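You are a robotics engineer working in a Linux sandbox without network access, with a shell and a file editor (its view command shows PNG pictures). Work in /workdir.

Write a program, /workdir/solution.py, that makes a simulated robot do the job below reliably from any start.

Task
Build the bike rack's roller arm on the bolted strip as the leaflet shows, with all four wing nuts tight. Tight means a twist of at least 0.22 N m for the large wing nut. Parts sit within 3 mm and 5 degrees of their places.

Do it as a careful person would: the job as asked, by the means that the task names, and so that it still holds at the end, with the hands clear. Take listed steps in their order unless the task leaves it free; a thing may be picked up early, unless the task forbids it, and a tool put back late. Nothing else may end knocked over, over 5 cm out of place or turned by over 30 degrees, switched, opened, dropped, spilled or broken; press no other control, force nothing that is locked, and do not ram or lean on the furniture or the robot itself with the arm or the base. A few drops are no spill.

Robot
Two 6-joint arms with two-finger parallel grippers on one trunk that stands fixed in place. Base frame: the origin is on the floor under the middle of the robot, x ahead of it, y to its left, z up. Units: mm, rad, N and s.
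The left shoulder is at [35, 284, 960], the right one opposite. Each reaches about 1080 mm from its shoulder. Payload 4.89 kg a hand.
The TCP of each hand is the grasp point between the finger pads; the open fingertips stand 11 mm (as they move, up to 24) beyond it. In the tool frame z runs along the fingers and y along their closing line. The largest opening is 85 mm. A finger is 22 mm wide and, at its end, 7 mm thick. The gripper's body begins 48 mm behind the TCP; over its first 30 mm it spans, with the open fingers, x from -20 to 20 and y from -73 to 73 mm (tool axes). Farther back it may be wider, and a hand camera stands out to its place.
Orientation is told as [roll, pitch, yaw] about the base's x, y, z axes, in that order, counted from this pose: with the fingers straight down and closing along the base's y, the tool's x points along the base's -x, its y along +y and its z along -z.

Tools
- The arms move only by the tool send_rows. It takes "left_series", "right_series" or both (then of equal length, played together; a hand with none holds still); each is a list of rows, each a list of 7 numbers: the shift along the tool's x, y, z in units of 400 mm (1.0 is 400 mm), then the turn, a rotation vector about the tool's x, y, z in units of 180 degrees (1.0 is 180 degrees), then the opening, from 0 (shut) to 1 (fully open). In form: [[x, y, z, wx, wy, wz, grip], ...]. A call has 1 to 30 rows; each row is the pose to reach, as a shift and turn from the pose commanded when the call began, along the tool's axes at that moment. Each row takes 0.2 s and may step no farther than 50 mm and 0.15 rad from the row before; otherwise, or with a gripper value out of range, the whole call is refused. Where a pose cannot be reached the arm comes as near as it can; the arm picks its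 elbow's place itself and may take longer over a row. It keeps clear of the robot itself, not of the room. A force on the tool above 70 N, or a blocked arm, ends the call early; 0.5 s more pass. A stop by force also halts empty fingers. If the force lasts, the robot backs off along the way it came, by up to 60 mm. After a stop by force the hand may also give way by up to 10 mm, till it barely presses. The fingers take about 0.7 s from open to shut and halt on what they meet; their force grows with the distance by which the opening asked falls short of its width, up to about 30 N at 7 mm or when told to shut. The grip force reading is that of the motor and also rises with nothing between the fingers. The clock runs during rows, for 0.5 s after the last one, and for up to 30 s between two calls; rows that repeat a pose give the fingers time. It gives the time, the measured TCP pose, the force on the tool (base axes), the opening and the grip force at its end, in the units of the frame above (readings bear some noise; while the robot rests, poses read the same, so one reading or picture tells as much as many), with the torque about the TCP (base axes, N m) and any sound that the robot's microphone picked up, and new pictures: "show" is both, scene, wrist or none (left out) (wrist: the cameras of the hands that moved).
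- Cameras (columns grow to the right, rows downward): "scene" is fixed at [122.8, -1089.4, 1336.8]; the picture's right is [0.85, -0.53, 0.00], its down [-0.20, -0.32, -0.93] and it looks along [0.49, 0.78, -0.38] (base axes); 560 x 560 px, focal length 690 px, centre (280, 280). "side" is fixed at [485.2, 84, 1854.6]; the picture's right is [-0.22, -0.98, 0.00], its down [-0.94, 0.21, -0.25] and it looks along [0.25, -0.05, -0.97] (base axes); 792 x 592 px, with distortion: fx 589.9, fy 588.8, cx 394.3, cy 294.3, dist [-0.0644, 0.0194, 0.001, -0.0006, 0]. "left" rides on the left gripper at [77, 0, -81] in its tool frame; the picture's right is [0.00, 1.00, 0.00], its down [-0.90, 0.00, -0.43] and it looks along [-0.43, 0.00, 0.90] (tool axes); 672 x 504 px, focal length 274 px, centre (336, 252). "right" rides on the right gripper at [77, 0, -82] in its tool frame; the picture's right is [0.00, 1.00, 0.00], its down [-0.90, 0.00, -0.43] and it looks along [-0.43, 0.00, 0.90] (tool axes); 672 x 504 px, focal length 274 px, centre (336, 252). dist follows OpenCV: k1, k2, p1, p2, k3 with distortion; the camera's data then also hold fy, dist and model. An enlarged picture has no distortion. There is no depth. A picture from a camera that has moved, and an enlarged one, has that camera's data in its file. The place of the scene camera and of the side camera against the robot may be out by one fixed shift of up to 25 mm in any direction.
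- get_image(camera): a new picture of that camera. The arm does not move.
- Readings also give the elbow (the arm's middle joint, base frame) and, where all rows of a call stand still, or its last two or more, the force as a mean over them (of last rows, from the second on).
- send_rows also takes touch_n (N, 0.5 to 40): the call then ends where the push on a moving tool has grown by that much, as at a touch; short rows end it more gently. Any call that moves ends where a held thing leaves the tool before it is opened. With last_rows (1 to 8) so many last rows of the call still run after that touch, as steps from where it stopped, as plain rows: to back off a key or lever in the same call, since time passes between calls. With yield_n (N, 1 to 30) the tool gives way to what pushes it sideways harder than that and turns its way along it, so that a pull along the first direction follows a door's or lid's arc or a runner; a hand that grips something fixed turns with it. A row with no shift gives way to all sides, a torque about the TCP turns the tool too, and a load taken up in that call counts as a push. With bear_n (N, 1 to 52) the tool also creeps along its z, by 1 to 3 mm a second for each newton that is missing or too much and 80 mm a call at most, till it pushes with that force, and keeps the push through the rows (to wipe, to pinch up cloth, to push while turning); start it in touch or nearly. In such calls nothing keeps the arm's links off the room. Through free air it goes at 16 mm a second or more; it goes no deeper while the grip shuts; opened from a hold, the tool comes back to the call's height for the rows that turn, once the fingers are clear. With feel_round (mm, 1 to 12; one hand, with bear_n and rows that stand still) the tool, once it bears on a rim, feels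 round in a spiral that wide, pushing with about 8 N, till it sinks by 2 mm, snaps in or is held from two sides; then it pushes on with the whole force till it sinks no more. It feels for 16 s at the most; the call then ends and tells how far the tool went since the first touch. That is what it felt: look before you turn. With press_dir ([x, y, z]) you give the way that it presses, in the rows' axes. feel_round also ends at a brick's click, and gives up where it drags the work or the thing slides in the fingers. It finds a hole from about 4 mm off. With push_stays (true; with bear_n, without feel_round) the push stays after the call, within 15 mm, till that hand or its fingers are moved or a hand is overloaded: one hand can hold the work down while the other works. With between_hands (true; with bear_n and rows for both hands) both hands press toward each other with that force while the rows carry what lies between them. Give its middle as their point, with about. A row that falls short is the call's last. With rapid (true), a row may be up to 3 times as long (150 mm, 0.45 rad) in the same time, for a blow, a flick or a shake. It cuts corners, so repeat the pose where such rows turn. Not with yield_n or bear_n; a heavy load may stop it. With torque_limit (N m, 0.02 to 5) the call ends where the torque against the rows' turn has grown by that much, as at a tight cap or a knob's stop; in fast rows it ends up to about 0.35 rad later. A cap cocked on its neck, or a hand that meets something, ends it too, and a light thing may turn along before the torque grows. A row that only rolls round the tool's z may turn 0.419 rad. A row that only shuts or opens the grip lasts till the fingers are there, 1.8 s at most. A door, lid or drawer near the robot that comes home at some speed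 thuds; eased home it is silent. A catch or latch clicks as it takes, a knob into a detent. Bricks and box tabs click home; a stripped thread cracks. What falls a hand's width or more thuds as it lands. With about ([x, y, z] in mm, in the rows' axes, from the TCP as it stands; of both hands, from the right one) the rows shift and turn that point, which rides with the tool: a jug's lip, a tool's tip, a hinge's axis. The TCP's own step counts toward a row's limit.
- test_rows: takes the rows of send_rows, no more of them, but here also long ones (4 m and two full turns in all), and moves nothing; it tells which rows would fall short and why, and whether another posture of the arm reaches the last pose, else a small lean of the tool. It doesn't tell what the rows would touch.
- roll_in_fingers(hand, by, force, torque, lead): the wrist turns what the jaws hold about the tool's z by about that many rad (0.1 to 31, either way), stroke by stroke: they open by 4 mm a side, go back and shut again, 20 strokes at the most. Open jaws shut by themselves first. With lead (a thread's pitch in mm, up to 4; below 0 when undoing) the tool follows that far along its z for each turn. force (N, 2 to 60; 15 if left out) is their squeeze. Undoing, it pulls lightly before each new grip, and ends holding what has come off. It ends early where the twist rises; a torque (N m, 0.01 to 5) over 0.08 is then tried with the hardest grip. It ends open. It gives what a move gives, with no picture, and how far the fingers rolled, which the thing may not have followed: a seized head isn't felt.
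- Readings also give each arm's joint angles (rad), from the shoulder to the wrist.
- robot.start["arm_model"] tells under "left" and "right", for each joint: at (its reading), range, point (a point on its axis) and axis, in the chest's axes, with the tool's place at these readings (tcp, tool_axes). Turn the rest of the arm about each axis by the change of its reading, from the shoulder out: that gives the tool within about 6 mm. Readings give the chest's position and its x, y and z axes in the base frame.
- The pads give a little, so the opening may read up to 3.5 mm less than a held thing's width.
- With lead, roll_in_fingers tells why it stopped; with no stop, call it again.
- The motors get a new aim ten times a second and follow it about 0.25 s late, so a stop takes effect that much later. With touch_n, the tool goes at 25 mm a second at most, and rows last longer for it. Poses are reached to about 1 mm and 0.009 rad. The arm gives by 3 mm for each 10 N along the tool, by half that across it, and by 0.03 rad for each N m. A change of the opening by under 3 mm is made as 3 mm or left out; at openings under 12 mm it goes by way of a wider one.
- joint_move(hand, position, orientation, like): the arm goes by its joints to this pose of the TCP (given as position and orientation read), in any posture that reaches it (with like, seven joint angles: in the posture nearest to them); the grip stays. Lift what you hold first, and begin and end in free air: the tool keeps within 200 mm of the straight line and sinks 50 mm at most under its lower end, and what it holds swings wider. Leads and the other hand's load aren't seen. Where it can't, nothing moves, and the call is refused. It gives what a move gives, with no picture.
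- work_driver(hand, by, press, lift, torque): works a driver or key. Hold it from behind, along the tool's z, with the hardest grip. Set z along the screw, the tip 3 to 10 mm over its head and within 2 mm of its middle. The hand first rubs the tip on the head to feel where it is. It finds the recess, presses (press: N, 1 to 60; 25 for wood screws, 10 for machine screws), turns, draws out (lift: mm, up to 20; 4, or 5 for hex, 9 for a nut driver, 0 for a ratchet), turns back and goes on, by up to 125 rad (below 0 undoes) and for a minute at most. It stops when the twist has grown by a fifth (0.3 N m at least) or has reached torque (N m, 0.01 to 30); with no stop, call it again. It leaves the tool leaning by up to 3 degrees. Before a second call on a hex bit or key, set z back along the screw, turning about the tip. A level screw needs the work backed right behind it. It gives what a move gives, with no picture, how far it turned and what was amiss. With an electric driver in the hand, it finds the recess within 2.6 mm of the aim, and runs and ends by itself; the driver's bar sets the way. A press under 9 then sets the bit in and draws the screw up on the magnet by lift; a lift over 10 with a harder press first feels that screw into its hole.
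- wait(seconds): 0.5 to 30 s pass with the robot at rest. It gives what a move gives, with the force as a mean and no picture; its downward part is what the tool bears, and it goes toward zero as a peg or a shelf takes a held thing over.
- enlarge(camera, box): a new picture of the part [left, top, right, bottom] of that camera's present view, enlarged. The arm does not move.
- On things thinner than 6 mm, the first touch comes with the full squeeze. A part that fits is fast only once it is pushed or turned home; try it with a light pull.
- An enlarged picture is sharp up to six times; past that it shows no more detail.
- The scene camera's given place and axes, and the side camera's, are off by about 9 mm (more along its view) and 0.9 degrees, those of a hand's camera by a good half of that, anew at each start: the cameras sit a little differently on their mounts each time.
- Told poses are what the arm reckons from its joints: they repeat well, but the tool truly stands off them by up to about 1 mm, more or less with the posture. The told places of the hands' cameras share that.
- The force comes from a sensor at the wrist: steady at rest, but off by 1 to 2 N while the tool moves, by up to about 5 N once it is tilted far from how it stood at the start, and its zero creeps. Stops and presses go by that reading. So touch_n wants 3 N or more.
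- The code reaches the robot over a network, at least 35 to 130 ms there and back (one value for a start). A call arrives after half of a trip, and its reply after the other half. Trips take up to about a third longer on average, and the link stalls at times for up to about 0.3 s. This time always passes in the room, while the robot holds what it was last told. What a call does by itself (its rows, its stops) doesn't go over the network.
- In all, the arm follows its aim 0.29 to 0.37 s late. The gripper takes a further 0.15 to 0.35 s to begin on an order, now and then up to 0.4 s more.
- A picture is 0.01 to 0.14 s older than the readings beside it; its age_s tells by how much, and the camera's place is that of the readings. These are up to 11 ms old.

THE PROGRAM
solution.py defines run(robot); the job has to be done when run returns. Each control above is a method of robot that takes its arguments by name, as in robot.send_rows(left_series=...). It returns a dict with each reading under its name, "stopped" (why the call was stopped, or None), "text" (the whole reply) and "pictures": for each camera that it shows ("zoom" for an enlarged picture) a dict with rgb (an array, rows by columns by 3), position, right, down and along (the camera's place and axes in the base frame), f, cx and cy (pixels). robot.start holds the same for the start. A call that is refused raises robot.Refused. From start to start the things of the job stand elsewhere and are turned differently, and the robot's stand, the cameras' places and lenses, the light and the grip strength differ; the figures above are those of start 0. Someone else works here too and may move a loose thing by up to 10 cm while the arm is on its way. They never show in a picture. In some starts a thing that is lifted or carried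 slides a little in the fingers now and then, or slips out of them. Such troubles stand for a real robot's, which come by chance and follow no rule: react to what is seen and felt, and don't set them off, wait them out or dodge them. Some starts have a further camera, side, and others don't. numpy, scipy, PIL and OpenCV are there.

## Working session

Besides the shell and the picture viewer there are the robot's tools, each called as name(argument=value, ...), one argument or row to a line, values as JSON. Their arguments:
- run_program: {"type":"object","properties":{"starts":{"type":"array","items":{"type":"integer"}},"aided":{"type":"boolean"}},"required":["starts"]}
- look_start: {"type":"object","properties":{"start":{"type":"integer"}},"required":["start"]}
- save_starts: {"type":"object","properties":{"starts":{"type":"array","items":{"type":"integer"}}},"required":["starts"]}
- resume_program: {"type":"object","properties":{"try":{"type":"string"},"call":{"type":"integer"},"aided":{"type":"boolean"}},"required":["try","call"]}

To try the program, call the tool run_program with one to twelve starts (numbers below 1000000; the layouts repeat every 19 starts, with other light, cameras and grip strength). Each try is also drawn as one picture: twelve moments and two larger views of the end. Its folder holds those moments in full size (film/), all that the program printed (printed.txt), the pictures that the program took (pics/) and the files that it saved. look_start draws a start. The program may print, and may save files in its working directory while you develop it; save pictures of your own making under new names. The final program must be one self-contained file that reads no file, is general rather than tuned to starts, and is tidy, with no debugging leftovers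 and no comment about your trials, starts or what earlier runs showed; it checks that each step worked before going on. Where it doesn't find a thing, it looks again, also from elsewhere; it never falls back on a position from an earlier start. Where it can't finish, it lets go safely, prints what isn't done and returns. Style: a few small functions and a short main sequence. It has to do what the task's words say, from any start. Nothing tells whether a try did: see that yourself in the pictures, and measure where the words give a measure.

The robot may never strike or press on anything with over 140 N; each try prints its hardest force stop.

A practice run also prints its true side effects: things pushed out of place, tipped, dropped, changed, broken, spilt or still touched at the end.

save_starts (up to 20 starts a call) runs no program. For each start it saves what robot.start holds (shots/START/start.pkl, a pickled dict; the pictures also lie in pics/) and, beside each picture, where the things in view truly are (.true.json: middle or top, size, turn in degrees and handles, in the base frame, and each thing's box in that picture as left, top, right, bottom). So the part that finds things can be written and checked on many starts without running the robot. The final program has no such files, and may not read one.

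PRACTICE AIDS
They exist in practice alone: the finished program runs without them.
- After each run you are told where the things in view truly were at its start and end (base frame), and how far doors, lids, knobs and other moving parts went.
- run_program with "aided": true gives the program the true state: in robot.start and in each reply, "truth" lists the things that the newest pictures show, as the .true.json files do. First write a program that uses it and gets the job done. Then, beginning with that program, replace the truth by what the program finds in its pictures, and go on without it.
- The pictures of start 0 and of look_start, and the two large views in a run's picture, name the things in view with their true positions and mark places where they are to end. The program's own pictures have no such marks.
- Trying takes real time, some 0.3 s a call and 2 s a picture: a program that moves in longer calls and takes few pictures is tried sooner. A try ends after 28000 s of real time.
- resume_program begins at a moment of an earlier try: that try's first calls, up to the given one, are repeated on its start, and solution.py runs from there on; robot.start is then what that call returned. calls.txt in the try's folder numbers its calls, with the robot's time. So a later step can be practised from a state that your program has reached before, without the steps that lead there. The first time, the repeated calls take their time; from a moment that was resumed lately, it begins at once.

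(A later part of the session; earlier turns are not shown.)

View /workdir/tmp/s2.png

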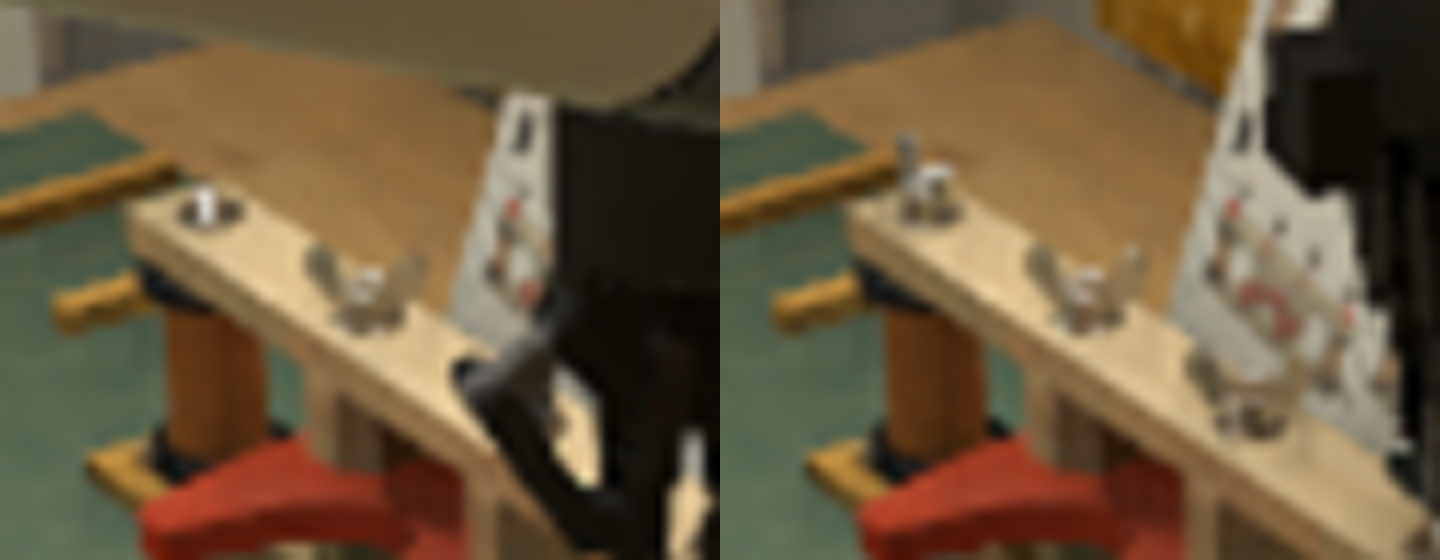

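View /workdir/tmp/s1.png

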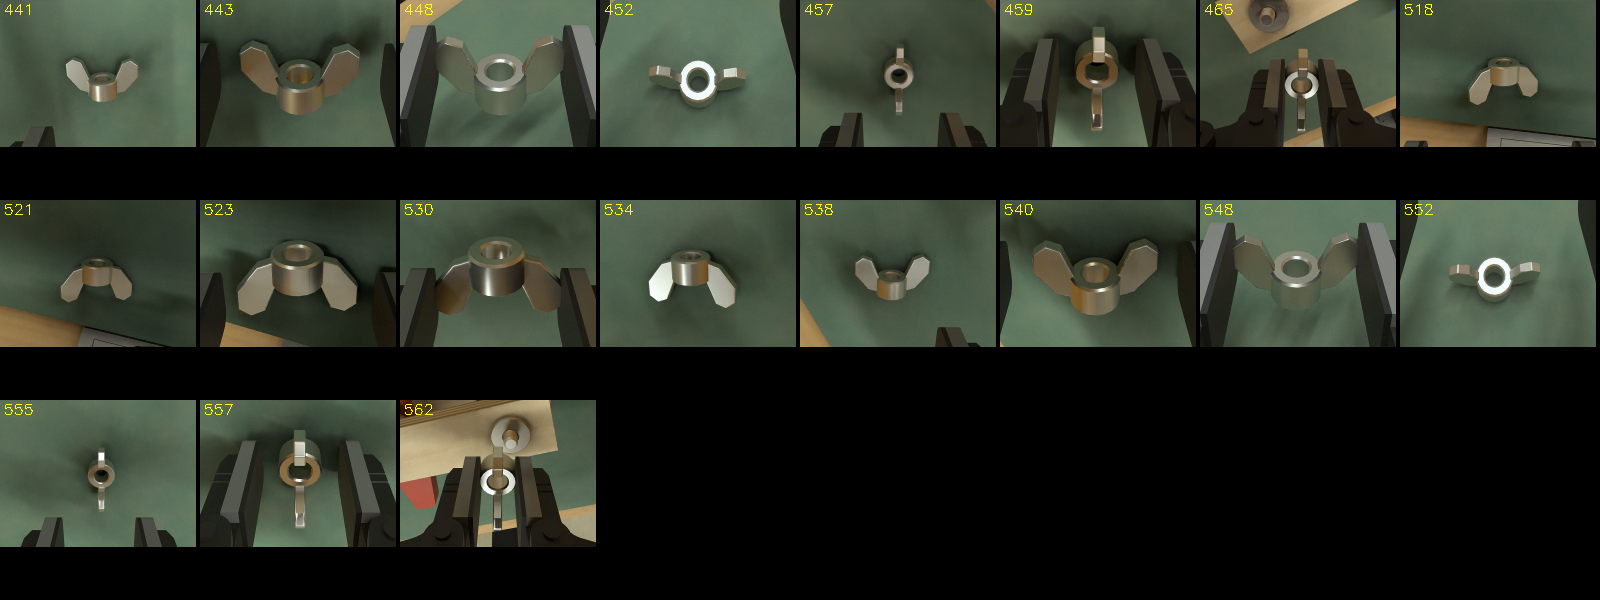

